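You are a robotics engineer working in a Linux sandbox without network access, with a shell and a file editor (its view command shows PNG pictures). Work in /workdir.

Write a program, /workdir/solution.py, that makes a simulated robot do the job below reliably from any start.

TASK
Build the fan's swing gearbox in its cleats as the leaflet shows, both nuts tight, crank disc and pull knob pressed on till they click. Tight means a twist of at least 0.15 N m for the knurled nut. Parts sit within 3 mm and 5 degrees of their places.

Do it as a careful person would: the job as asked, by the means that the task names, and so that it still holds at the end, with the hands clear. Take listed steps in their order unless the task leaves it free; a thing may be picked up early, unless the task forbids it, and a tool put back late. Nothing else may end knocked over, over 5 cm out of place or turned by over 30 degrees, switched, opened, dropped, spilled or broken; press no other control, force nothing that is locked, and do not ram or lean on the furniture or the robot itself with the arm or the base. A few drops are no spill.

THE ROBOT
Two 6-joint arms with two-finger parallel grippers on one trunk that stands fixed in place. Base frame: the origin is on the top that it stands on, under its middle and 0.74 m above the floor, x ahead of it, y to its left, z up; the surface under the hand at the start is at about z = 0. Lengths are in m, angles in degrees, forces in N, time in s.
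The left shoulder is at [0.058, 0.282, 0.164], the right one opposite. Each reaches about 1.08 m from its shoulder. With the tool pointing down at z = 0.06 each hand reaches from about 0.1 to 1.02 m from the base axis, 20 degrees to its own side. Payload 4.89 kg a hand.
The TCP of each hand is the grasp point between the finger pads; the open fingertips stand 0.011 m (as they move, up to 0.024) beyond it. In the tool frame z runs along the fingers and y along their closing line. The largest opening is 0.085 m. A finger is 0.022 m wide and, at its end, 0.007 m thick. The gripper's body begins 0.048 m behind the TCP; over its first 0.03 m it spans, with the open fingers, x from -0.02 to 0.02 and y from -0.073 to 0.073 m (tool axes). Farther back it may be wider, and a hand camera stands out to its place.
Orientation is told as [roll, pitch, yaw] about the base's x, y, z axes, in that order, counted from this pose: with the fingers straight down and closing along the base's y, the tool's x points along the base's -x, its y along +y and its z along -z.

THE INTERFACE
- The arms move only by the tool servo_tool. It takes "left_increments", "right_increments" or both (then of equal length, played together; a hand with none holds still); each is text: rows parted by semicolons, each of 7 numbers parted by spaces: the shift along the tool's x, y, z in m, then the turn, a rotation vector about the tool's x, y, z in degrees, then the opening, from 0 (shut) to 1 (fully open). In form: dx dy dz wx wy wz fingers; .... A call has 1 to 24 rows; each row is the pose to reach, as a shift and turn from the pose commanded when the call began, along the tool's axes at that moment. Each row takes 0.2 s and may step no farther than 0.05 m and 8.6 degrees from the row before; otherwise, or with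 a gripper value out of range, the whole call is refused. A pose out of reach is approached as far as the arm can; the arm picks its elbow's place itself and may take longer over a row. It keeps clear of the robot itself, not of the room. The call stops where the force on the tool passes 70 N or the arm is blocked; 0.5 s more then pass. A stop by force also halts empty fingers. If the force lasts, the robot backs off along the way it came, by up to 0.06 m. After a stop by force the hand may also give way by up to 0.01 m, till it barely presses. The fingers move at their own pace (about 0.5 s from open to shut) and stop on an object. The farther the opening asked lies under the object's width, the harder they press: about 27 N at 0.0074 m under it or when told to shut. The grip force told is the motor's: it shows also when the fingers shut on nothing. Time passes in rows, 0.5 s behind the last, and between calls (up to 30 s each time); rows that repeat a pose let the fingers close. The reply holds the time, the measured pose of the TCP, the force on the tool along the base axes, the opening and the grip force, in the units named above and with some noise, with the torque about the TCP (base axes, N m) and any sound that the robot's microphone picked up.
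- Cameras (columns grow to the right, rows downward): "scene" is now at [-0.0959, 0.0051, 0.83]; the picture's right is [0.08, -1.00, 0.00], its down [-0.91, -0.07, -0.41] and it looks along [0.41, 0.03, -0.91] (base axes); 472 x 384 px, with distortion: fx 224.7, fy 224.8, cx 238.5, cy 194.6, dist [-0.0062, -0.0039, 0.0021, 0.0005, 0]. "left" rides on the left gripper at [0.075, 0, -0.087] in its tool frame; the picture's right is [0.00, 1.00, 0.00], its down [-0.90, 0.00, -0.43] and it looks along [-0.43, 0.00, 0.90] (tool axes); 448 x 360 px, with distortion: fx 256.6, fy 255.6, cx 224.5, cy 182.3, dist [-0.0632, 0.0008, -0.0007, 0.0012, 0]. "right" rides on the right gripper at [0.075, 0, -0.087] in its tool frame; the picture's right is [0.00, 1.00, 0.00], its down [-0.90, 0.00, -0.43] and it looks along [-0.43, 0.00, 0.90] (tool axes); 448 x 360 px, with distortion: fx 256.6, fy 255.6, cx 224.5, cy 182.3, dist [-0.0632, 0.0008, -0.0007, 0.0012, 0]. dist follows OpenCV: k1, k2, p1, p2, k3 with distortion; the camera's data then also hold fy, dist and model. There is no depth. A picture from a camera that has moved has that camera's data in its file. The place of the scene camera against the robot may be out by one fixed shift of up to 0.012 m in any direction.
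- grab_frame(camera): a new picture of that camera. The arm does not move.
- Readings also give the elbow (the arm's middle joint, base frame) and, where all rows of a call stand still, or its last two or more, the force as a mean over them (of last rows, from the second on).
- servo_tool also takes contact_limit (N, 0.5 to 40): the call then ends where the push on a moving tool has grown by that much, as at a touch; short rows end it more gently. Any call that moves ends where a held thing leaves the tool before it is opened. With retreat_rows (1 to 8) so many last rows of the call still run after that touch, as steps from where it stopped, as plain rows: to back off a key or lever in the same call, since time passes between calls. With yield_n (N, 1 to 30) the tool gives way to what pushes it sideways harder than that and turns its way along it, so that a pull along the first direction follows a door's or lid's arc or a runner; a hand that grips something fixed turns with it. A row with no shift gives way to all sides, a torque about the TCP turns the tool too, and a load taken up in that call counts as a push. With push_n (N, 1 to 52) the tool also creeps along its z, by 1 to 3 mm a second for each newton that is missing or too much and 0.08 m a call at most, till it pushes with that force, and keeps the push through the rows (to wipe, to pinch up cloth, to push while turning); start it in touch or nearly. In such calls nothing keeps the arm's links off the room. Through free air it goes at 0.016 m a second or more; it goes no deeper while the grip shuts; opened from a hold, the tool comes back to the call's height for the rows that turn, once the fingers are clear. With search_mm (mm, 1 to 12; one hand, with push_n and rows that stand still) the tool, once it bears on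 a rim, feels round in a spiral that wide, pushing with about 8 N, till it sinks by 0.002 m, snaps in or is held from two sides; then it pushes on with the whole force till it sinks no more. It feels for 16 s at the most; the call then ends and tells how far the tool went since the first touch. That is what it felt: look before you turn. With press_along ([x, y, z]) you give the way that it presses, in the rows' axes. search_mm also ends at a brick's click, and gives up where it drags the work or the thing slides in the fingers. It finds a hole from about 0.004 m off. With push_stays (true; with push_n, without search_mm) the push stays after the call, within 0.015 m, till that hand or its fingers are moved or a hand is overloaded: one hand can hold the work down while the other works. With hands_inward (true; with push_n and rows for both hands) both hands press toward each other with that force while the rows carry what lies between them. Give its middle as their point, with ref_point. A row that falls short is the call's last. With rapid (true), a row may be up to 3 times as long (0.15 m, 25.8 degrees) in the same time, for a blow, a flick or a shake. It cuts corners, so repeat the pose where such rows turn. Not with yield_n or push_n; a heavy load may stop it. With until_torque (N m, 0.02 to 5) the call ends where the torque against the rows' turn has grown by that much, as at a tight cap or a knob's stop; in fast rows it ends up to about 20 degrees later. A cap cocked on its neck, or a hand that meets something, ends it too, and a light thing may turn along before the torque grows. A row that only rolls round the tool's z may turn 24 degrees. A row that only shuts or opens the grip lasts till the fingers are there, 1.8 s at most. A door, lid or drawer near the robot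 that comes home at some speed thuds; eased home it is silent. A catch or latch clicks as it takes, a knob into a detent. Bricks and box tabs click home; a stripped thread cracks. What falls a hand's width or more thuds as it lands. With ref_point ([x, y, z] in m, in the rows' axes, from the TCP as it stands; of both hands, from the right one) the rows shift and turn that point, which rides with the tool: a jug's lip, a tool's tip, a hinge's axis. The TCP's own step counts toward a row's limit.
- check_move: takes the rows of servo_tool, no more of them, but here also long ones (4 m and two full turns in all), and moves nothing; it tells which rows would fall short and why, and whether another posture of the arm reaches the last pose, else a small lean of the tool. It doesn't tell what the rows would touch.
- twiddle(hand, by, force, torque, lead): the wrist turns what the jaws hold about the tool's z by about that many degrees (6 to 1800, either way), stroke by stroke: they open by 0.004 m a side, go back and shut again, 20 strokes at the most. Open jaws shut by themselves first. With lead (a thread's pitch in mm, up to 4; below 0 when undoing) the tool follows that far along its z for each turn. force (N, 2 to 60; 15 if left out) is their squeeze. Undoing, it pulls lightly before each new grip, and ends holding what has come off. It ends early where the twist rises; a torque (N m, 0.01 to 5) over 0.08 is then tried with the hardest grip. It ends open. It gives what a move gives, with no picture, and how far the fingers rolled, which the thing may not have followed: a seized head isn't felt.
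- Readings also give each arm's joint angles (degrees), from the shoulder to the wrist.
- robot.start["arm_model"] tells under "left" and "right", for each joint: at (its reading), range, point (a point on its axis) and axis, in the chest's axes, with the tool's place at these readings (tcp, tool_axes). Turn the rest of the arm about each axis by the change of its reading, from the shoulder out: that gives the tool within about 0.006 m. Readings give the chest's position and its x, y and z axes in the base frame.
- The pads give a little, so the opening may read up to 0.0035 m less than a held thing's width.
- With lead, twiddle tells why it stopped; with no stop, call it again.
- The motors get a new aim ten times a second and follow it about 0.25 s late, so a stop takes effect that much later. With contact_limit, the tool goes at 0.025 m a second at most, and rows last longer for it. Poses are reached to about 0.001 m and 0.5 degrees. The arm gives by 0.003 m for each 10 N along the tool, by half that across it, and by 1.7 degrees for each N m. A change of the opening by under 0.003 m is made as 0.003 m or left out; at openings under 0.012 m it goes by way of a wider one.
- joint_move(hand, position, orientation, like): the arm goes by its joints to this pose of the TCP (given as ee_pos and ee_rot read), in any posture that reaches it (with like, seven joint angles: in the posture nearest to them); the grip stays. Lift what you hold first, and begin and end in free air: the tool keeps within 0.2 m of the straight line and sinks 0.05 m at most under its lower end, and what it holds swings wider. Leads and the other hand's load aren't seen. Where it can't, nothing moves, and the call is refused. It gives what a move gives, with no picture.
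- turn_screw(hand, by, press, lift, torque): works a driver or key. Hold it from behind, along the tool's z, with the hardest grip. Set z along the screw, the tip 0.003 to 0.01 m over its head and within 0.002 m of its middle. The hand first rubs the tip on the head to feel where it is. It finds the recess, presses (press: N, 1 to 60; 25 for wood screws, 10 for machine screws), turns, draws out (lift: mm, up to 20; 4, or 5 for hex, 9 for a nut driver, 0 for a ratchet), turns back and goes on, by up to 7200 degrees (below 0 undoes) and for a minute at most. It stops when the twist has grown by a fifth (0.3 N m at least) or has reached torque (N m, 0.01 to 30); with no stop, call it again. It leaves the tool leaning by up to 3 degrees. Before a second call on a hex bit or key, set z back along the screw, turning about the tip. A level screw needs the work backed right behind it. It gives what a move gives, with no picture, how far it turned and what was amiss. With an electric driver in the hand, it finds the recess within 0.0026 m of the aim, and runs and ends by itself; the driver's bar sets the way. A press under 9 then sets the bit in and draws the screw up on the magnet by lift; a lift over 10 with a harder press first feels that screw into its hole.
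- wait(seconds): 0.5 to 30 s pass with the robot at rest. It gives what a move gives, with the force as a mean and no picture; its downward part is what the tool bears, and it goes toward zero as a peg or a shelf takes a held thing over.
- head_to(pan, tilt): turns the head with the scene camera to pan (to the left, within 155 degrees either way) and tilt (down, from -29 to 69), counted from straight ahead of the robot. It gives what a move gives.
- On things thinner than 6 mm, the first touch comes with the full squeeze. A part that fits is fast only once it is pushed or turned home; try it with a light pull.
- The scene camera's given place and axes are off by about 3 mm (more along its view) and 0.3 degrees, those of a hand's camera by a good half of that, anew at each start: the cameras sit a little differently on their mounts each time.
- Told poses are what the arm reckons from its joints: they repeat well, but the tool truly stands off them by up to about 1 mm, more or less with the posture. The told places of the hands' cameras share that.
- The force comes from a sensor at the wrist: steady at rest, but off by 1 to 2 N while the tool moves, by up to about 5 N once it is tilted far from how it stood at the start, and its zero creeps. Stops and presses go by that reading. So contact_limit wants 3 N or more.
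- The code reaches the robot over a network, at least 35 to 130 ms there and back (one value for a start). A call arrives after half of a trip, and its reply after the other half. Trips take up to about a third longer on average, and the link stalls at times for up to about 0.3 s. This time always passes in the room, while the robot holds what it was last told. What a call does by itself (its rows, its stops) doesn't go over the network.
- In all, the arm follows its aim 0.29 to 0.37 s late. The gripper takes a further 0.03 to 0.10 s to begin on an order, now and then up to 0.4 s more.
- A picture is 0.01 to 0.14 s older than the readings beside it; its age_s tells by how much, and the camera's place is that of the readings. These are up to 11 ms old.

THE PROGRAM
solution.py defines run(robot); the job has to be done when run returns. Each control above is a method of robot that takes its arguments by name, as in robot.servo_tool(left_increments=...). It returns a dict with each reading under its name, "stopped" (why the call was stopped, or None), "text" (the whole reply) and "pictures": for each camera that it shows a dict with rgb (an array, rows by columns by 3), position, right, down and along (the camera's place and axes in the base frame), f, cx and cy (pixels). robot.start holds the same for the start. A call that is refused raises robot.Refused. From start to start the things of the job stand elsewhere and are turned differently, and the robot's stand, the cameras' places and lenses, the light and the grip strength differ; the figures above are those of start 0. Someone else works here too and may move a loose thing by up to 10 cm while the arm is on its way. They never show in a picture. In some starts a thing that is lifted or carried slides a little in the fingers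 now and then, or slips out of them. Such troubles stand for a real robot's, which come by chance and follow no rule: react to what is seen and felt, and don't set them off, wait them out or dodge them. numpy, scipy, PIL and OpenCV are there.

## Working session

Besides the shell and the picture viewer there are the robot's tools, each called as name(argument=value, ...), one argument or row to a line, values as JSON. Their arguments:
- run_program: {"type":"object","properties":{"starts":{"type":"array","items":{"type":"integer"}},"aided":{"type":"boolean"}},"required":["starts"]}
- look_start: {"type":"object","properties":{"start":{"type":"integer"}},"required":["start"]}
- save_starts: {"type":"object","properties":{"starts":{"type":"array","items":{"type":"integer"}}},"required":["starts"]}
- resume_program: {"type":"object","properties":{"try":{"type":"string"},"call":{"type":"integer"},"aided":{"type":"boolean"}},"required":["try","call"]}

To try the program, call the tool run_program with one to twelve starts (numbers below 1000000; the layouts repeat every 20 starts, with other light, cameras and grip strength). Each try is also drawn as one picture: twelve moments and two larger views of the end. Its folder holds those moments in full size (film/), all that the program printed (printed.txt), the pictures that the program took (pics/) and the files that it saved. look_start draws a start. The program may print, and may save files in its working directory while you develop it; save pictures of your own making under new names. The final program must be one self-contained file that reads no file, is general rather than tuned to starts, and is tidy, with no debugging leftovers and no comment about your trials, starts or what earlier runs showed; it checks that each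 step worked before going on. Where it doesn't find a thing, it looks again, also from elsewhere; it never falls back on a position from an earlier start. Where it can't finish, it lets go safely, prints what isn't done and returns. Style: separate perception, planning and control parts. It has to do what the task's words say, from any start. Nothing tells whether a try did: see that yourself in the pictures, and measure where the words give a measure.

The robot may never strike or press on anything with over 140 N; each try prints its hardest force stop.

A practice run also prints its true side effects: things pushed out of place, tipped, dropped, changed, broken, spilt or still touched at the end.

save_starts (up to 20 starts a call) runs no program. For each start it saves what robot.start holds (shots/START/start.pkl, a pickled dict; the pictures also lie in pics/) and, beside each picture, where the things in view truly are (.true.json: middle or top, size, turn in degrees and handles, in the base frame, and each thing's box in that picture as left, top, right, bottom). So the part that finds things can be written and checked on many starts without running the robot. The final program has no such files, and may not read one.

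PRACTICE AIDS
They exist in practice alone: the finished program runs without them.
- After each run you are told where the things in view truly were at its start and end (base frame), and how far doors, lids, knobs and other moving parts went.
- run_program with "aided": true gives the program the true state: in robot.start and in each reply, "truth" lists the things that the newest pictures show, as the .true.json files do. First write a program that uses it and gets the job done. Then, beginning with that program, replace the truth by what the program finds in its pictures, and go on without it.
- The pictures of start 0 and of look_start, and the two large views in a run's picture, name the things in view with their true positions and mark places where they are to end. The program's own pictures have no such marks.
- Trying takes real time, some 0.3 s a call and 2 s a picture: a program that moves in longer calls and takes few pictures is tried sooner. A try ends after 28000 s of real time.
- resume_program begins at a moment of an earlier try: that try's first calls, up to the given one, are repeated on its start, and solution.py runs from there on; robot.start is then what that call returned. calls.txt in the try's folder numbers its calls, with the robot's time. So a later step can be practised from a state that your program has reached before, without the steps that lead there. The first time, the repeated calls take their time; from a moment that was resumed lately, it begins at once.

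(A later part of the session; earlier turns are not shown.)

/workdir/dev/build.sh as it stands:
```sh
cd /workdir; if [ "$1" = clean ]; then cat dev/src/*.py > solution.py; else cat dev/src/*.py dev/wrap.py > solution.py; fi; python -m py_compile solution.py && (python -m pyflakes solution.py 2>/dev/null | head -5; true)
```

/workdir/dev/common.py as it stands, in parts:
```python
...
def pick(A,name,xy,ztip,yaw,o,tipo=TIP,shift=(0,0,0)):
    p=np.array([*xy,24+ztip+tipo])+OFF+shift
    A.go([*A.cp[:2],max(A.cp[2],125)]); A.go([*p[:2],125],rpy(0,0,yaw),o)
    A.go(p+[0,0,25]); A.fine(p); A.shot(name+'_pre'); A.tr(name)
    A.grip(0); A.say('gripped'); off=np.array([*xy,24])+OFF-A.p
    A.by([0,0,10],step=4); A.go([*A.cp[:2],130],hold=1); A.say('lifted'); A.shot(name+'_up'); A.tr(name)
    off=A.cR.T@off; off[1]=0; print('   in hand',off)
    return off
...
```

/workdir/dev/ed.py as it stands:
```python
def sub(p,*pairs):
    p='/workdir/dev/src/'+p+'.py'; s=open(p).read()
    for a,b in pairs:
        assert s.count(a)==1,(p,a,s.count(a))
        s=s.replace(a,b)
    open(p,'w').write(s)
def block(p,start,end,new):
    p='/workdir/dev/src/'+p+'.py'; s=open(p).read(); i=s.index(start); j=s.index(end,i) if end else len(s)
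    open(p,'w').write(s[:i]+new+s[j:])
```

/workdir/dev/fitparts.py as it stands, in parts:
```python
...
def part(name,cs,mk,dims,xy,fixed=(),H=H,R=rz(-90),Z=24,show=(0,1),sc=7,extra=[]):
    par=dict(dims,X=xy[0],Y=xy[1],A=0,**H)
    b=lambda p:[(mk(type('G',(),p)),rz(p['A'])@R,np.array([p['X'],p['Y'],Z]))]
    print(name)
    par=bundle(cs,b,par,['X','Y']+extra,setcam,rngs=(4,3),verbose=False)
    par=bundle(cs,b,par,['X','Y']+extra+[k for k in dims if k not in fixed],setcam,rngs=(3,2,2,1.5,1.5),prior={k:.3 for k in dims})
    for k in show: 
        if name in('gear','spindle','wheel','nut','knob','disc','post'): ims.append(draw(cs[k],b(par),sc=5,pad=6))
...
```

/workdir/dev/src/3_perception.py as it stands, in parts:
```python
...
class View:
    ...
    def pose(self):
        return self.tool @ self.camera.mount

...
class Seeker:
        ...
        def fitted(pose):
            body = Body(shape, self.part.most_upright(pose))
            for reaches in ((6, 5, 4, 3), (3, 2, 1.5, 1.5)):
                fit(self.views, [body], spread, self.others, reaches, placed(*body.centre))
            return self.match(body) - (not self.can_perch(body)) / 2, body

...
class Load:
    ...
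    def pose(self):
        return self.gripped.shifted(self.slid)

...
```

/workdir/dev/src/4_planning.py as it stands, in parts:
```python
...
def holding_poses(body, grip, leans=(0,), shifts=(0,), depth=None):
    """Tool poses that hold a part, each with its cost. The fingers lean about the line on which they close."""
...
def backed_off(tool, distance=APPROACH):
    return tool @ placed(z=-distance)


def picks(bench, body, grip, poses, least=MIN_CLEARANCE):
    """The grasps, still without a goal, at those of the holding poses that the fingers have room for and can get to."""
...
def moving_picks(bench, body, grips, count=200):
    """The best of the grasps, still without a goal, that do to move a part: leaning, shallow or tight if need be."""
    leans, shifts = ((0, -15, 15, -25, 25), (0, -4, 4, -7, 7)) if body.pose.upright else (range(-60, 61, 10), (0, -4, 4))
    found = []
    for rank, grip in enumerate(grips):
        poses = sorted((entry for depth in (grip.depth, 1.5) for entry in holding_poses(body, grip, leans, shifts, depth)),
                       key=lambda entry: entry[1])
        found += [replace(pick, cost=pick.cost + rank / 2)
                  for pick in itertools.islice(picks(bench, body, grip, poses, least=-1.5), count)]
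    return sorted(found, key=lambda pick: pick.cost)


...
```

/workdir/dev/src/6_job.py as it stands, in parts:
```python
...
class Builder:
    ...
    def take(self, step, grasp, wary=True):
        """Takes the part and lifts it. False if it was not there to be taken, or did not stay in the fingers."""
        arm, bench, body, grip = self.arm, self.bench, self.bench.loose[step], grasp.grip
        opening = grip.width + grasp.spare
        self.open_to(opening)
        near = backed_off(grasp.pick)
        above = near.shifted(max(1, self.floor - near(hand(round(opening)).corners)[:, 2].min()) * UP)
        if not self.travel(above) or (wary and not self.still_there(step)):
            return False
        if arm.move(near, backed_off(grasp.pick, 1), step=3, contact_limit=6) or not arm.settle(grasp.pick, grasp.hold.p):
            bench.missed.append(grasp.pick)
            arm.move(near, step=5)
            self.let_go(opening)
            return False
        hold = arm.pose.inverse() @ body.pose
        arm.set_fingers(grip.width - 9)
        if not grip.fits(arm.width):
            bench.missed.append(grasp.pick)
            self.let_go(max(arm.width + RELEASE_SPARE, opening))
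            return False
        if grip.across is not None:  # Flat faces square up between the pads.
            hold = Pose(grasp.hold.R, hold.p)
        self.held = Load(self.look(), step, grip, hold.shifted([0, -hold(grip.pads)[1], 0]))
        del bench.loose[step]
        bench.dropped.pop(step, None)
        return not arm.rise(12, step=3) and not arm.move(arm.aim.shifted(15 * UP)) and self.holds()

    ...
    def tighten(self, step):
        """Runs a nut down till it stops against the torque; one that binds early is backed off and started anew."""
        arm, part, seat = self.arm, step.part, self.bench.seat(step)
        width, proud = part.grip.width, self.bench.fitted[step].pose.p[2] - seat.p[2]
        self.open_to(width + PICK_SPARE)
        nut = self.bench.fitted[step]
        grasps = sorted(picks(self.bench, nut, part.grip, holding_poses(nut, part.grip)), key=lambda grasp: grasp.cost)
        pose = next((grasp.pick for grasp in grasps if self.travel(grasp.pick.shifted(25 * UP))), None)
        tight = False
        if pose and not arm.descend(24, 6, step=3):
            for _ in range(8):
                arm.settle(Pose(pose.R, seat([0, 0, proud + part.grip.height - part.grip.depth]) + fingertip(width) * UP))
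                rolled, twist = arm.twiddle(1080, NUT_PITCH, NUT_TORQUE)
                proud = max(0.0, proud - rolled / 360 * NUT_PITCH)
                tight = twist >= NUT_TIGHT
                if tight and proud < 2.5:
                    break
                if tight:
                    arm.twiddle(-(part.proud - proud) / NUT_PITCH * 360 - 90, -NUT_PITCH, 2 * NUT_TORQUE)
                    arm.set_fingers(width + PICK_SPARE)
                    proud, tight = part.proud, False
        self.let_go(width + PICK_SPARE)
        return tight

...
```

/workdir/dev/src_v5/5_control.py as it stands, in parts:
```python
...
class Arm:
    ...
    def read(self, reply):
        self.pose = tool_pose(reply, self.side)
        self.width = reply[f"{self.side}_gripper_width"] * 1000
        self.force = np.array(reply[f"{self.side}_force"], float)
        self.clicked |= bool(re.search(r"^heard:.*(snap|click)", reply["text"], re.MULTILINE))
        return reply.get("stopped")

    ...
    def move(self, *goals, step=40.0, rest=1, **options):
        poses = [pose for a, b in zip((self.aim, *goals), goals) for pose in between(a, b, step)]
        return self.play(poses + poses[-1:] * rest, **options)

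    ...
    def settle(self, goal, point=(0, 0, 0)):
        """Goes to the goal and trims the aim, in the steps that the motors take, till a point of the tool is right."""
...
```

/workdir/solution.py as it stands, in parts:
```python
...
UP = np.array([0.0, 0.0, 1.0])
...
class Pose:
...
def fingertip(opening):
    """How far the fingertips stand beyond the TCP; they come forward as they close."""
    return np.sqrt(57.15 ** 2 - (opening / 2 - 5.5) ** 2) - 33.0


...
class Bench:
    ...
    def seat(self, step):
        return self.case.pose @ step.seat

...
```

```bash
cd /workdir; cat > /tmp/e.py <<'E'
exec(open('/workdir/dev/ed.py').read())
sub('4_planning',
('''    leans, shifts = ((0, -15, 15, -25, 25), (0, -4, 4, -7, 7)) if body.pose.upright else (range(-60, 61, 10), (0, -4, 4))
    found = []
    for rank, grip in enumerate(grips):
        poses = sorted((entry for depth in (grip.depth, 1.5) for entry in holding_poses(body, grip, leans, shifts, depth)),
                       key=lambda entry: entry[1])
''','''    leans = (0, -15, 15, -25, 25) if body.pose.upright else range(-60, 61, 10)
    shifts = (0, -4, 4, -7, 7) if body.pose.upright else (0, -4, 4)
    found = []
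    for rank, grip in enumerate(grips):
        poses = [entry for depth in (grip.depth, 1.5) for entry in holding_poses(body, grip, leans, shifts, depth)]
        poses.sort(key=lambda entry: entry[1])
'''))
sub('6_job',
('''        if arm.move(near, backed_off(grasp.pick, 1), step=3, contact_limit=6) or not arm.settle(grasp.pick, grasp.hold.p):
''','''        touched = arm.move(near, backed_off(grasp.pick, 1), step=3, contact_limit=6)
        if touched or not arm.settle(grasp.pick, grasp.hold.p):
'''),
('''        nut = self.bench.fitted[step]
        grasps = sorted(picks(self.bench, nut, part.grip, holding_poses(nut, part.grip)), key=lambda grasp: grasp.cost)
'''.replace('        grasps','        grasps'),'''        nut = self.bench.fitted[step]
        grasps = sorted(picks(self.bench, nut, part.grip, holding_poses(nut, part.grip)), key=lambda pick: pick.cost)
'''))
E
python /tmp/e.py; awk 'length>120{print FILENAME": "FNR": "length}' dev/src/*.py; sed -n 338,362p dev/src/6_job.py
```

```text
dev/src/6_job.py: 345: 122
        self.open_to(width + PICK_SPARE)
        nut = self.bench.fitted[step]
        grasps = sorted(picks(self.bench, nut, part.grip, holding_poses(nut, part.grip)), key=lambda pick: pick.cost)
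        pose = next((grasp.pick for grasp in grasps if self.travel(grasp.pick.shifted(25 * UP))), None)
        tight = False
        if pose and not arm.descend(24, 6, step=3):
            for _ in range(8):
                arm.settle(Pose(pose.R, seat([0, 0, proud + part.grip.height - part.grip.depth]) + fingertip(width) * UP))
                rolled, twist = arm.twiddle(1080, NUT_PITCH, NUT_TORQUE)
                proud = max(0.0, proud - rolled / 360 * NUT_PITCH)
                tight = twist >= NUT_TIGHT
                if tight and proud < 2.5:
                    break
                if tight:
                    arm.twiddle(-(part.proud - proud) / NUT_PITCH * 360 - 90, -NUT_PITCH, 2 * NUT_TORQUE)
                    arm.set_fingers(width + PICK_SPARE)
                    proud, tight = part.proud, False
        self.let_go(width + PICK_SPARE)
        return tight

    def press(self, most):
        """Presses down by short steps till a part clicks, or the push reaches `most`."""
        arm, unloaded = self.arm, self.arm.force[2]
        for _ in range(int(most / 5) + 3):
            if arm.clicked or arm.force[2] - unloaded > most:
```

```bash
cd /workdir; cat > /tmp/e.py <<'E'
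exec(open('/workdir/dev/ed.py').read())
sub('6_job',
('''                arm.settle(Pose(pose.R, seat([0, 0, proud + part.grip.height - part.grip.depth]) + fingertip(width) * UP))
''','''                arm.settle(Pose(pose.R, seat(part.grip.pads) + (proud + fingertip(width) - part.grip.depth) * UP))
'''))
E
python /tmp/e.py; rm -rf runs/00* runs/01[0-7]*; sh dev/build.sh && cat dev/inject_case.py >> solution.py && python -m py_compile solution.py && echo ok
```

```text
ok
```

run_program(
  starts=[2,3,5,6,7,8,9,10,11,12,14,15],
  aided=true,
)

```text
start 2: the program ran to its end; ended at 598 s after 440 calls; force stops 0; side effects: none; picture: runs/028_start2/film.png
truly, at the start (base frame, m): worm shaft middle [0.227, 0.135, 0.039], turned -90.0 degrees; bearing block middle [0.207, 0.2, 0.03], turned -90.0 degrees; bearing block middle [0.262, 0.2, 0.03], turned -90.0 degrees; large crank gear middle [0.322, 0.14, 0.047], turned -90.0 degrees; pinion spindle middle [0.327, 0.21, 0.05], turned -90.0 degrees; worm wheel middle [0.217, 0.27, 0.032], turned -90.0 degrees; clutch ring middle [0.287, 0.27, 0.028], turned -90.0 degrees; gearbox cover middle [0.317, -0.135, 0.039], turned -90.0 degrees; knurled nut middle [0.207, -0.235, 0.031], turned -90.0 degrees; knurled nut middle [0.267, -0.235, 0.031], turned -90.0 degrees; crank disc middle [0.217, -0.11, 0.035], turned -90.0 degrees; pull knob middle [0.217, -0.17, 0.04], turned -90.0 degrees; leaflet middle [0.602, 0.016, 0.133], turned -90.0 degrees; blue job board middle [0.327, 0.015, 0.02], turned -90.0 degrees; gear case middle [0.242, 0.015, 0.05], turned -90.0 degrees
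truly, at the end (base frame, m): worm shaft middle [0.242, 0.046, 0.044], turned -90.0 degrees; bearing block middle [0.221, 0.069, 0.041], turned -89.0 degrees; bearing block middle [0.261, 0.046, 0.053], turned 90.0 degrees; large crank gear middle [0.322, 0.14, 0.047], turned -90.0 degrees; pinion spindle middle [0.327, 0.21, 0.05], turned -90.0 degrees; worm wheel middle [0.217, 0.27, 0.032], turned -90.0 degrees; clutch ring middle [0.287, 0.27, 0.028], turned -90.0 degrees; gearbox cover middle [0.317, -0.135, 0.039], turned -90.0 degrees; knurled nut middle [0.207, -0.235, 0.031], turned -90.0 degrees; knurled nut middle [0.267, -0.235, 0.031], turned -90.0 degrees; crank disc middle [0.217, -0.11, 0.035], turned -90.0 degrees; pull knob middle [0.217, -0.17, 0.04], turned -90.0 degrees; blue work shorts middle [0.49, -0.497, 0.004], its own corners (two of the hem, then the upper outer ends) [[0.254, -0.313, 0.002], [0.253, -0.324, 0.008], [0.731, -0.442, 0.007], [0.731, -0.438, -0.002]], the middle of its top edge [0.73, -0.637, 0.0], 53% lying open; leaflet middle [0.602, 0.016, 0.133], turned -90.0 degrees; blue job board middle [0.327, 0.015, 0.02], turned -90.0 degrees; gear case middle [0.242, 0.015, 0.05], turned -90.0 degrees
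Stopped: the bearing block cannot be taken where it lies.
Not done: bearing block, large crank gear, pinion spindle, worm wheel, clutch ring, cover, knurled nut, knurled nut, crank disc, pull knob.
 real 792 cpu 131

start 3: the program ran to its end; ended at 520 s after 333 calls; force stops 0; side effects: none; picture: runs/028_start3/film.png
truly, at the start (base frame, m): worm shaft middle [0.177, 0.135, 0.039], turned -90.0 degrees; bearing block middle [0.157, 0.2, 0.03], turned -90.0 degrees; bearing block middle [0.212, 0.2, 0.03], turned -90.0 degrees; large crank gear middle [0.272, 0.14, 0.047], turned -90.0 degrees; pinion spindle middle [0.277, 0.21, 0.05], turned -90.0 degrees; worm wheel middle [0.167, 0.27, 0.032], turned -90.0 degrees; clutch ring middle [0.237, 0.27, 0.028], turned -90.0 degrees; gearbox cover middle [0.267, -0.135, 0.039], turned -90.0 degrees; knurled nut middle [0.157, -0.235, 0.031], turned -90.0 degrees; knurled nut middle [0.217, -0.235, 0.031], turned -90.0 degrees; crank disc middle [0.167, -0.11, 0.035], turned -90.0 degrees; pull knob middle [0.167, -0.17, 0.04], turned -90.0 degrees; leaflet middle [0.547, 0.015, 0.133], turned -90.0 degrees; blue job board middle [0.277, 0.015, 0.02], turned -90.0 degrees
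truly, at the end (base frame, m): worm shaft middle [0.191, 0.047, 0.044], turned -90.0 degrees; bearing block middle [0.157, 0.2, 0.03], turned -90.0 degrees; bearing block middle [0.212, 0.076, 0.038], turned -90.0 degrees; large crank gear middle [0.293, 0.079, 0.047], turned -85.0 degrees; pinion spindle middle [0.277, 0.21, 0.05], turned -90.0 degrees; worm wheel middle [0.167, 0.27, 0.032], turned -90.0 degrees; clutch ring middle [0.237, 0.27, 0.028], turned -90.0 degrees; gearbox cover middle [0.267, -0.135, 0.039], turned -90.0 degrees; knurled nut middle [0.157, -0.235, 0.031], turned -90.0 degrees; knurled nut middle [0.217, -0.235, 0.031], turned -90.0 degrees; crank disc middle [0.167, -0.11, 0.035], turned -90.0 degrees; pull knob middle [0.167, -0.17, 0.04], turned -90.0 degrees; blue work shorts middle [0.44, -0.497, 0.004], its own corners (two of the hem, then the upper outer ends) [[0.204, -0.313, 0.002], [0.203, -0.324, 0.008], [0.681, -0.442, 0.007], [0.681, -0.438, -0.002]], the middle of its top edge [0.68, -0.637, 0.0], 53% lying open; leaflet middle [0.547, 0.015, 0.133], turned -90.0 degrees; blue job board middle [0.277, 0.015, 0.02], turned -90.0 degrees
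Stopped: the bearing block cannot be taken where it lies.
Not done: bearing block, bearing block, large crank gear, pinion spindle, worm wheel, clutch ring, cover, knurled nut, knurled nut, crank disc, pull knob.
 real 730 cpu 145

start 5: the program ran to its end; ended at 806 s after 544 calls; force stops 0; side effects: none; picture: runs/028_start5/film.png
truly, at the start (base frame, m): worm shaft middle [0.177, 0.135, 0.039], turned -90.0 degrees; bearing block middle [0.157, 0.2, 0.03], turned -90.0 degrees; bearing block middle [0.212, 0.2, 0.03], turned -90.0 degrees; large crank gear middle [0.272, 0.14, 0.047], turned -90.0 degrees; pinion spindle middle [0.277, 0.21, 0.05], turned -90.0 degrees; clutch ring middle [0.237, 0.27, 0.028], turned -90.0 degrees; gearbox cover middle [0.267, -0.135, 0.039], turned -90.0 degrees; knurled nut middle [0.157, -0.235, 0.031], turned -90.0 degrees; knurled nut middle [0.217, -0.235, 0.031], turned -90.0 degrees; crank disc middle [0.167, -0.11, 0.035], turned -90.0 degrees; pull knob middle [0.167, -0.17, 0.04], turned -90.0 degrees; leaflet middle [0.547, 0.015, 0.133], turned -90.0 degrees; blue job board middle [0.277, 0.015, 0.02], turned -90.0 degrees
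truly, at the end (base frame, m): worm shaft middle [0.194, 0.046, 0.044], turned -90.0 degrees; bearing block middle [0.173, 0.046, 0.053], turned -90.0 degrees; bearing block middle [0.212, 0.046, 0.053], turned -90.0 degrees; large crank gear middle [0.178, -0.009, 0.041], turned -23.0 degrees; pinion spindle middle [0.277, 0.21, 0.05], turned -90.0 degrees; worm wheel middle [0.167, 0.27, 0.032], turned -90.0 degrees; clutch ring middle [0.237, 0.27, 0.028], turned -90.0 degrees; gearbox cover middle [0.267, -0.135, 0.039], turned -90.0 degrees; knurled nut middle [0.157, -0.235, 0.031], turned -90.0 degrees; knurled nut middle [0.217, -0.235, 0.031], turned -90.0 degrees; crank disc middle [0.167, -0.11, 0.035], turned -90.0 degrees; pull knob middle [0.167, -0.17, 0.04], turned -90.0 degrees; blue work shorts middle [0.44, -0.496, 0.004], its own corners (two of the hem, then the upper outer ends) [[0.204, -0.313, 0.002], [0.203, -0.324, 0.008], [0.681, -0.442, 0.007], [0.681, -0.438, -0.002]], the middle of its top edge [0.681, -0.637, 0.0], 53% lying open; leaflet middle [0.547, 0.015, 0.133], turned -90.0 degrees; blue job board middle [0.277, 0.015, 0.02], turned -90.0 degrees
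Stopped: the large crank gear was not found.
Not done: large crank gear, pinion spindle, worm wheel, clutch ring, cover, knurled nut, knurled nut, crank disc, pull knob.
 real 1128 cpu 235

start 6: the program ran to its end; ended at 830 s after 571 calls; force stops 0; side effects: none; picture: runs/028_start6/film.png
truly, at the start (base frame, m): worm shaft middle [0.227, 0.085, 0.039], turned -90.0 degrees; bearing block middle [0.207, 0.15, 0.03], turned -90.0 degrees; bearing block middle [0.262, 0.15, 0.03], turned -90.0 degrees; large crank gear middle [0.322, 0.09, 0.047], turned -90.0 degrees; pinion spindle middle [0.327, 0.16, 0.05], turned -90.0 degrees; worm wheel middle [0.217, 0.22, 0.032], turned -90.0 degrees; clutch ring middle [0.287, 0.22, 0.028], turned -90.0 degrees; gearbox cover middle [0.317, -0.185, 0.039], turned -90.0 degrees; knurled nut middle [0.207, -0.285, 0.031], turned -90.0 degrees; knurled nut middle [0.267, -0.285, 0.031], turned -90.0 degrees; crank disc middle [0.217, -0.16, 0.035], turned -90.0 degrees; pull knob middle [0.217, -0.22, 0.04], turned -90.0 degrees; leaflet middle [0.597, -0.035, 0.133], turned -90.0 degrees; blue job board middle [0.327, -0.035, 0.02], turned -90.0 degrees; gear case middle [0.242, -0.035, 0.05], turned -90.0 degrees
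truly, at the end (base frame, m): worm shaft middle [0.242, -0.003, 0.044], turned -90.0 degrees; bearing block middle [0.223, -0.004, 0.053], turned -90.0 degrees; bearing block middle [0.261, -0.003, 0.053], turned -90.0 degrees; large crank gear middle [0.242, -0.053, 0.053], turned -63.0 degrees; pinion spindle middle [0.26, 0.053, 0.029], turned 28.0 degrees; worm wheel middle [0.217, 0.22, 0.032], turned -90.0 degrees; clutch ring middle [0.287, 0.22, 0.028], turned -90.0 degrees; gearbox cover middle [0.317, -0.185, 0.039], turned -90.0 degrees; knurled nut middle [0.207, -0.285, 0.031], turned -90.0 degrees; knurled nut middle [0.267, -0.285, 0.031], turned -90.0 degrees; crank disc middle [0.217, -0.16, 0.035], turned -90.0 degrees; pull knob middle [0.217, -0.22, 0.04], turned -90.0 degrees; blue work shorts middle [0.49, -0.547, 0.004], its own corners (two of the hem, then the upper outer ends) [[0.254, -0.363, 0.002], [0.253, -0.374, 0.008], [0.731, -0.492, 0.007], [0.731, -0.488, -0.002]], the middle of its top edge [0.73, -0.687, 0.0], 53% lying open; leaflet middle [0.597, -0.035, 0.133], turned -90.0 degrees; blue job board middle [0.327, -0.035, 0.02], turned -90.0 degrees; gear case middle [0.242, -0.035, 0.05], turned -90.0 degrees
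Stopped: the pinion spindle cannot be taken where it lies.
Not done: pinion spindle, worm wheel, clutch ring, cover, knurled nut, knurled nut, crank disc, pull knob.
 real 1064 cpu 202

start 7: the program ran to its end; ended at 706 s after 461 calls; force stops 0; side effects: none; picture: runs/028_start7/film.png
truly, at the start (base frame, m): worm shaft middle [0.227, 0.085, 0.039], turned -90.0 degrees; bearing block middle [0.207, 0.15, 0.03], turned -90.0 degrees; bearing block middle [0.262, 0.15, 0.03], turned -90.0 degrees; large crank gear middle [0.322, 0.09, 0.047], turned -90.0 degrees; pinion spindle middle [0.327, 0.16, 0.05], turned -90.0 degrees; worm wheel middle [0.217, 0.22, 0.032], turned -90.0 degrees; clutch ring middle [0.287, 0.22, 0.028], turned -90.0 degrees; gearbox cover middle [0.317, -0.185, 0.039], turned -90.0 degrees; knurled nut middle [0.207, -0.285, 0.031], turned -90.0 degrees; knurled nut middle [0.267, -0.285, 0.031], turned -90.0 degrees; crank disc middle [0.217, -0.16, 0.035], turned -90.0 degrees; pull knob middle [0.217, -0.22, 0.04], turned -90.0 degrees; leaflet middle [0.597, -0.035, 0.133], turned -90.0 degrees; blue job board middle [0.327, -0.035, 0.02], turned -90.0 degrees
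truly, at the end (base frame, m): worm shaft middle [0.243, -0.004, 0.044], turned -90.0 degrees; bearing block middle [0.223, -0.004, 0.053], turned -90.0 degrees; bearing block middle [0.261, -0.004, 0.053], turned -90.0 degrees; large crank gear middle [0.242, -0.053, 0.053], turned -90.0 degrees; pinion spindle middle [0.232, 0.006, 0.058], turned 18.0 degrees; worm wheel middle [0.217, 0.22, 0.032], turned -90.0 degrees; clutch ring middle [0.287, 0.22, 0.028], turned -90.0 degrees; gearbox cover middle [0.317, -0.185, 0.039], turned -90.0 degrees; knurled nut middle [0.207, -0.285, 0.031], turned -90.0 degrees; knurled nut middle [0.267, -0.285, 0.031], turned -90.0 degrees; crank disc middle [0.217, -0.16, 0.035], turned -90.0 degrees; pull knob middle [0.217, -0.22, 0.04], turned -90.0 degrees; blue work shorts middle [0.49, -0.547, 0.004], its own corners (two of the hem, then the upper outer ends) [[0.254, -0.363, 0.002], [0.253, -0.374, 0.008], [0.731, -0.492, 0.007], [0.731, -0.488, -0.002]], the middle of its top edge [0.73, -0.687, 0.0], 53% lying open; leaflet middle [0.597, -0.035, 0.133], turned -90.0 degrees; blue job board middle [0.327, -0.035, 0.02], turned -90.0 degrees; gear case middle [0.242, -0.035, 0.05], turned -90.0 degrees
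Stopped: the pinion spindle was not found.
Not done: pinion spindle, worm wheel, clutch ring, cover, knurled nut, knurled nut, crank disc, pull knob.
 real 991 cpu 196

start 8: the program ran to its end; ended at 695 s after 524 calls; force stops 0; side effects: none; picture: runs/028_start8/film.png
truly, at the start (base frame, m): worm shaft middle [0.227, 0.085, 0.039], turned -90.0 degrees; bearing block middle [0.207, 0.15, 0.03], turned -90.0 degrees; bearing block middle [0.262, 0.15, 0.03], turned -90.0 degrees; large crank gear middle [0.322, 0.09, 0.047], turned -90.0 degrees; pinion spindle middle [0.327, 0.16, 0.05], turned -90.0 degrees; worm wheel middle [0.217, 0.22, 0.032], turned -90.0 degrees; clutch ring middle [0.287, 0.22, 0.028], turned -90.0 degrees; gearbox cover middle [0.317, -0.185, 0.039], turned -90.0 degrees; knurled nut middle [0.207, -0.285, 0.031], turned -90.0 degrees; knurled nut middle [0.267, -0.285, 0.031], turned -90.0 degrees; crank disc middle [0.217, -0.16, 0.035], turned -90.0 degrees; pull knob middle [0.217, -0.22, 0.04], turned -90.0 degrees; leaflet middle [0.597, -0.035, 0.133], turned -90.0 degrees; blue job board middle [0.327, -0.035, 0.02], turned -90.0 degrees; gear case middle [0.242, -0.035, 0.05], turned -90.0 degrees
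truly, at the end (base frame, m): worm shaft middle [0.242, -0.003, 0.044], turned -90.0 degrees; bearing block middle [0.223, -0.003, 0.053], turned -91.0 degrees; bearing block middle [0.261, -0.003, 0.053], turned -88.0 degrees; large crank gear middle [0.242, -0.053, 0.053], turned -90.0 degrees; pinion spindle middle [0.242, -0.025, 0.055], turned -90.0 degrees; worm wheel middle [0.242, -0.014, 0.057], turned -36.0 degrees; clutch ring middle [0.287, 0.22, 0.028], turned -90.0 degrees; gearbox cover middle [0.413, -0.2, 0.039], turned -84.0 degrees; knurled nut middle [0.207, -0.285, 0.031], turned -90.0 degrees; knurled nut middle [0.267, -0.285, 0.031], turned -90.0 degrees; crank disc middle [0.217, -0.16, 0.035], turned -90.0 degrees; pull knob middle [0.217, -0.22, 0.04], turned -90.0 degrees; blue work shorts middle [0.49, -0.547, 0.004], its own corners (two of the hem, then the upper outer ends) [[0.254, -0.363, 0.002], [0.253, -0.374, 0.008], [0.731, -0.492, 0.007], [0.731, -0.488, -0.002]], the middle of its top edge [0.73, -0.687, 0.0], 53% lying open; leaflet middle [0.597, -0.035, 0.133], turned -90.0 degrees; blue job board middle [0.327, -0.035, 0.02], turned -90.0 degrees; gear case middle [0.242, -0.035, 0.05], turned -90.0 degrees
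Stopped: the worm wheel cannot be taken where it lies.
Not done: worm wheel, clutch ring, cover, knurled nut, knurled nut, crank disc, pull knob.
 real 935 cpu 161

start 9: the program ran to its end; ended at 665 s after 498 calls; force stops 0; side effects: none; picture: runs/028_start9/film.png
truly, at the start (base frame, m): worm shaft middle [0.227, 0.085, 0.039], turned -90.0 degrees; bearing block middle [0.207, 0.15, 0.03], turned -90.0 degrees; bearing block middle [0.262, 0.15, 0.03], turned -90.0 degrees; large crank gear middle [0.322, 0.09, 0.047], turned -90.0 degrees; pinion spindle middle [0.327, 0.16, 0.05], turned -90.0 degrees; worm wheel middle [0.217, 0.22, 0.032], turned -90.0 degrees; clutch ring middle [0.287, 0.22, 0.028], turned -90.0 degrees; gearbox cover middle [0.317, -0.185, 0.039], turned -90.0 degrees; knurled nut middle [0.207, -0.285, 0.031], turned -90.0 degrees; knurled nut middle [0.267, -0.285, 0.031], turned -90.0 degrees; crank disc middle [0.217, -0.16, 0.035], turned -90.0 degrees; pull knob middle [0.217, -0.22, 0.04], turned -90.0 degrees; leaflet middle [0.597, -0.035, 0.133], turned -90.0 degrees; blue job board middle [0.327, -0.035, 0.02], turned -90.0 degrees; gear case middle [0.242, -0.035, 0.05], turned -90.0 degrees
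truly, at the end (base frame, m): worm shaft middle [0.242, -0.003, 0.044], turned -90.0 degrees; bearing block middle [0.223, -0.003, 0.053], turned -90.0 degrees; bearing block middle [0.262, -0.004, 0.053], turned -90.0 degrees; large crank gear middle [0.242, -0.053, 0.053], turned -90.0 degrees; pinion spindle middle [0.242, -0.025, 0.055], turned -90.0 degrees; worm wheel middle [0.242, -0.025, 0.047], turned -90.0 degrees; clutch ring middle [0.239, -0.006, 0.054], turned 99.0 degrees; gearbox cover middle [0.317, -0.185, 0.039], turned -90.0 degrees; knurled nut middle [0.207, -0.285, 0.031], turned -90.0 degrees; knurled nut middle [0.267, -0.285, 0.031], turned -90.0 degrees; crank disc middle [0.217, -0.16, 0.035], turned -90.0 degrees; pull knob middle [0.217, -0.22, 0.04], turned -90.0 degrees; blue work shorts middle [0.49, -0.547, 0.004], its own corners (two of the hem, then the upper outer ends) [[0.254, -0.363, 0.002], [0.253, -0.374, 0.008], [0.731, -0.492, 0.007], [0.731, -0.488, -0.002]], the middle of its top edge [0.73, -0.687, 0.0], 53% lying open; leaflet middle [0.597, -0.035, 0.133], turned -90.0 degrees; blue job board middle [0.327, -0.035, 0.02], turned -90.0 degrees; gear case middle [0.242, -0.035, 0.05], turned -90.0 degrees
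Stopped: the clutch ring cannot be taken where it lies.
Not done: clutch ring, cover, knurled nut, knurled nut, crank disc, pull knob.
 real 828 cpu 99

start 10: the program ran to its end; ended at 1294 s after 1132 calls; force stops 0; side effects: none; picture: runs/028_start10/film.png
truly, at the start (base frame, m): worm shaft middle [0.227, 0.085, 0.039], turned -90.0 degrees; bearing block middle [0.207, 0.15, 0.03], turned -90.0 degrees; bearing block middle [0.262, 0.15, 0.03], turned -90.0 degrees; large crank gear middle [0.322, 0.09, 0.047], turned -90.0 degrees; pinion spindle middle [0.327, 0.16, 0.05], turned -90.0 degrees; worm wheel middle [0.217, 0.22, 0.032], turned -90.0 degrees; clutch ring middle [0.287, 0.22, 0.028], turned -90.0 degrees; gearbox cover middle [0.317, -0.185, 0.039], turned -90.0 degrees; knurled nut middle [0.207, -0.285, 0.031], turned -90.0 degrees; knurled nut middle [0.267, -0.285, 0.031], turned -90.0 degrees; crank disc middle [0.217, -0.16, 0.035], turned -90.0 degrees; pull knob middle [0.217, -0.22, 0.04], turned -90.0 degrees; leaflet middle [0.597, -0.035, 0.133], turned -90.0 degrees; blue job board middle [0.327, -0.035, 0.02], turned -90.0 degrees; gear case middle [0.242, -0.035, 0.05], turned -90.0 degrees
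truly, at the end (base frame, m): worm shaft middle [0.242, -0.003, 0.044], turned -90.0 degrees; large crank gear middle [0.241, -0.053, 0.053], turned -89.0 degrees; pinion spindle middle [0.241, -0.025, 0.055], turned -90.0 degrees; gearbox cover middle [0.242, -0.035, 0.051], turned -90.0 degrees; knurled nut middle [0.242, 0.021, 0.075], turned -91.0 degrees; knurled nut middle [0.242, -0.089, 0.072], turned -123.0 degrees; crank disc middle [0.217, -0.16, 0.035], turned -90.0 degrees; pull knob middle [0.217, -0.22, 0.04], turned -90.0 degrees; gear case middle [0.242, -0.034, 0.05], turned -90.0 degrees; blue job board middle [0.327, -0.035, 0.02], turned -90.0 degrees; leaflet middle [0.597, -0.035, 0.133], turned -90.0 degrees; blue work shorts middle [0.49, -0.547, 0.004], its own corners (two of the hem, then the upper outer ends) [[0.254, -0.363, 0.002], [0.253, -0.374, 0.008], [0.731, -0.492, 0.007], [0.731, -0.488, -0.002]], the middle of its top edge [0.73, -0.687, 0.0], 53% lying open
Stopped: row 1 steps farther than a row can; nothing moved.
Stopped: the left arm cannot get out of the way.
Not done: knurled nut, crank disc, pull knob.
 real 1592 cpu 177

start 11: the program ran to its end; ended at 765 s after 559 calls; force stops 0; side effects: none; picture: runs/028_start11/film.png
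truly, at the start (base frame, m): worm shaft middle [0.227, 0.085, 0.039], turned -90.0 degrees; bearing block middle [0.207, 0.15, 0.03], turned -90.0 degrees; bearing block middle [0.262, 0.15, 0.03], turned -90.0 degrees; large crank gear middle [0.322, 0.09, 0.047], turned -90.0 degrees; pinion spindle middle [0.327, 0.16, 0.05], turned -90.0 degrees; worm wheel middle [0.217, 0.22, 0.032], turned -90.0 degrees; clutch ring middle [0.287, 0.22, 0.028], turned -90.0 degrees; gearbox cover middle [0.317, -0.185, 0.039], turned -90.0 degrees; knurled nut middle [0.207, -0.285, 0.031], turned -90.0 degrees; knurled nut middle [0.267, -0.285, 0.031], turned -90.0 degrees; crank disc middle [0.217, -0.16, 0.035], turned -90.0 degrees; pull knob middle [0.217, -0.22, 0.04], turned -90.0 degrees; leaflet middle [0.597, -0.035, 0.133], turned -90.0 degrees; blue job board middle [0.327, -0.035, 0.02], turned -90.0 degrees; blue work shorts middle [0.49, -0.547, 0.004], its own corners (two of the hem, then the upper outer ends) [[0.254, -0.363, 0.002], [0.253, -0.374, 0.008], [0.731, -0.492, 0.007], [0.731, -0.488, -0.002]], the middle of its top edge [0.73, -0.687, 0.0], 53% lying open; gear case middle [0.242, -0.035, 0.05], turned -90.0 degrees
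truly, at the end (base frame, m): large crank gear middle [0.243, -0.054, 0.053], turned -90.0 degrees; pinion spindle middle [0.242, -0.025, 0.055], turned -90.0 degrees; gearbox cover middle [0.243, -0.035, 0.051], turned -90.0 degrees; knurled nut middle [0.207, -0.285, 0.031], turned -90.0 degrees; knurled nut middle [0.246, -0.124, 0.031], turned 90.0 degrees; crank disc middle [0.329, -0.099, 0.035], turned -90.0 degrees; pull knob middle [0.217, -0.22, 0.04], turned -90.0 degrees; blue work shorts middle [0.49, -0.547, 0.004], its own corners (two of the hem, then the upper outer ends) [[0.254, -0.363, 0.002], [0.253, -0.374, 0.008], [0.731, -0.492, 0.007], [0.731, -0.488, -0.002]], the middle of its top edge [0.73, -0.687, 0.0], 53% lying open; leaflet middle [0.597, -0.035, 0.133], turned -90.0 degrees; blue job board middle [0.327, -0.035, 0.02], turned -90.0 degrees; gear case middle [0.242, -0.035, 0.05], turned -90.0 degrees
Stopped: the knurled nut cannot be taken where it lies.
Not done: knurled nut, knurled nut, crank disc, pull knob.
 real 1051 cpu 184

start 12: the program ran to its end; ended at 1356 s after 1056 calls; force stops 0; side effects: none; picture: runs/028_start12/film.png
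truly, at the start (base frame, m): worm shaft middle [0.227, 0.085, 0.039], turned -90.0 degrees; bearing block middle [0.207, 0.15, 0.03], turned -90.0 degrees; bearing block middle [0.262, 0.15, 0.03], turned -90.0 degrees; large crank gear middle [0.322, 0.09, 0.047], turned -90.0 degrees; pinion spindle middle [0.327, 0.16, 0.05], turned -90.0 degrees; worm wheel middle [0.217, 0.22, 0.032], turned -90.0 degrees; clutch ring middle [0.287, 0.22, 0.028], turned -90.0 degrees; gearbox cover middle [0.317, -0.185, 0.039], turned -90.0 degrees; knurled nut middle [0.207, -0.285, 0.031], turned -90.0 degrees; knurled nut middle [0.267, -0.285, 0.031], turned -90.0 degrees; crank disc middle [0.217, -0.16, 0.035], turned -90.0 degrees; pull knob middle [0.217, -0.22, 0.04], turned -90.0 degrees; leaflet middle [0.597, -0.035, 0.133], turned -90.0 degrees; blue job board middle [0.327, -0.035, 0.02], turned -90.0 degrees; blue work shorts middle [0.49, -0.547, 0.004], its own corners (two of the hem, then the upper outer ends) [[0.254, -0.363, 0.002], [0.253, -0.374, 0.008], [0.731, -0.492, 0.007], [0.731, -0.488, -0.002]], the middle of its top edge [0.73, -0.687, 0.0], 53% lying open
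truly, at the end (base frame, m): worm shaft middle [0.241, -0.003, 0.044], turned -90.0 degrees; large crank gear middle [0.242, -0.053, 0.053], turned -90.0 degrees; pinion spindle middle [0.242, -0.025, 0.055], turned -90.0 degrees; gearbox cover middle [0.242, -0.035, 0.051], turned -90.0 degrees; knurled nut middle [0.242, 0.02, 0.072], turned -118.0 degrees; knurled nut middle [0.242, -0.09, 0.072], turned -126.0 degrees; crank disc middle [0.196, -0.1, 0.032], turned -34.0 degrees; pull knob middle [0.217, -0.22, 0.04], turned -90.0 degrees; blue work shorts middle [0.49, -0.547, 0.004], its own corners (two of the hem, then the upper outer ends) [[0.254, -0.363, 0.002], [0.253, -0.374, 0.008], [0.731, -0.492, 0.007], [0.731, -0.488, -0.002]], the middle of its top edge [0.73, -0.687, 0.0], 53% lying open; leaflet middle [0.597, -0.035, 0.133], turned -90.0 degrees; blue job board middle [0.327, -0.035, 0.02], turned -90.0 degrees; gear case middle [0.242, -0.035, 0.05], turned -90.0 degrees
Stopped: the crank disc cannot be taken where it lies.
Not done: crank disc, pull knob.
 real 1521 cpu 145

start 14: the program ran to its end; ended at 1482 s after 1130 calls; force stops 0; side effects: none; picture: runs/028_start14/film.png
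truly, at the start (base frame, m): worm shaft middle [0.227, 0.085, 0.039], turned -90.0 degrees; bearing block middle [0.207, 0.15, 0.03], turned -90.0 degrees; bearing block middle [0.262, 0.15, 0.03], turned -90.0 degrees; large crank gear middle [0.322, 0.09, 0.047], turned -90.0 degrees; pinion spindle middle [0.327, 0.16, 0.05], turned -90.0 degrees; worm wheel middle [0.217, 0.22, 0.032], turned -90.0 degrees; clutch ring middle [0.287, 0.22, 0.028], turned -90.0 degrees; gearbox cover middle [0.317, -0.185, 0.039], turned -90.0 degrees; knurled nut middle [0.207, -0.285, 0.031], turned -90.0 degrees; knurled nut middle [0.267, -0.285, 0.031], turned -90.0 degrees; crank disc middle [0.217, -0.16, 0.035], turned -90.0 degrees; pull knob middle [0.217, -0.22, 0.04], turned -90.0 degrees; leaflet middle [0.597, -0.035, 0.133], turned -90.0 degrees
truly, at the end (base frame, m): worm shaft middle [0.242, -0.004, 0.044], turned -90.0 degrees; pinion spindle middle [0.242, -0.025, 0.055], turned -90.0 degrees; gearbox cover middle [0.243, -0.036, 0.051], turned -90.0 degrees; knurled nut middle [0.242, 0.02, 0.072], turned -123.0 degrees; knurled nut middle [0.243, -0.09, 0.072], turned -120.0 degrees; crank disc middle [0.242, -0.053, 0.077], turned -86.0 degrees; pull knob middle [0.174, -0.057, 0.032], turned -86.0 degrees; blue work shorts middle [0.49, -0.547, 0.004], its own corners (two of the hem, then the upper outer ends) [[0.254, -0.363, 0.002], [0.253, -0.374, 0.008], [0.731, -0.492, 0.007], [0.731, -0.488, -0.002]], the middle of its top edge [0.73, -0.687, 0.0], 53% lying open; leaflet middle [0.597, -0.035, 0.133], turned -90.0 degrees; blue job board middle [0.327, -0.035, 0.02], turned -90.0 degrees; gear case middle [0.242, -0.035, 0.05], turned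 -90.0 degrees
Stopped: the pull knob cannot be taken where it lies.
Not done: pull knob.
 real 1622 cpu 187

start 15: the program ran to its end; ended at 1844 s after 1342 calls; force stops 0; side effects: none; picture: runs/028_start15/film.png
truly, at the start (base frame, m): worm shaft middle [0.227, 0.085, 0.039], turned -90.0 degrees; bearing block middle [0.207, 0.15, 0.03], turned -90.0 degrees; bearing block middle [0.262, 0.15, 0.03], turned -90.0 degrees; large crank gear middle [0.322, 0.09, 0.047], turned -90.0 degrees; pinion spindle middle [0.327, 0.16, 0.05], turned -90.0 degrees; worm wheel middle [0.217, 0.22, 0.032], turned -90.0 degrees; clutch ring middle [0.287, 0.22, 0.028], turned -90.0 degrees; gearbox cover middle [0.317, -0.185, 0.039], turned -90.0 degrees; knurled nut middle [0.207, -0.285, 0.031], turned -90.0 degrees; knurled nut middle [0.267, -0.285, 0.031], turned -90.0 degrees; crank disc middle [0.217, -0.16, 0.035], turned -90.0 degrees; pull knob middle [0.217, -0.22, 0.04], turned -90.0 degrees; leaflet middle [0.597, -0.035, 0.133], turned -90.0 degrees; blue job board middle [0.327, -0.035, 0.02], turned -90.0 degrees
truly, at the end (base frame, m): worm shaft middle [0.241, -0.004, 0.044], turned -90.0 degrees; gearbox cover middle [0.242, -0.036, 0.051], turned -90.0 degrees; knurled nut middle [0.242, 0.02, 0.072], turned -116.0 degrees; knurled nut middle [0.242, -0.09, 0.072], turned -121.0 degrees; crank disc middle [0.242, -0.053, 0.077], turned -90.0 degrees; pull knob middle [0.147, 0.032, 0.008], turned -111.0 degrees; blue work shorts middle [0.49, -0.547, 0.004], its own corners (two of the hem, then the upper outer ends) [[0.254, -0.363, 0.002], [0.253, -0.374, 0.008], [0.731, -0.492, 0.007], [0.731, -0.488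, -0.002]], the middle of its top edge [0.73, -0.687, 0.0], 53% lying open; leaflet middle [0.597, -0.035, 0.133], turned -90.0 degrees; blue job board middle [0.327, -0.035, 0.02], turned -90.0 degrees; gear case middle [0.242, -0.035, 0.05], turned -90.0 degrees
Stopped: the pull knob was not found.
Not done: pull knob.
 real 2047 cpu 314
```

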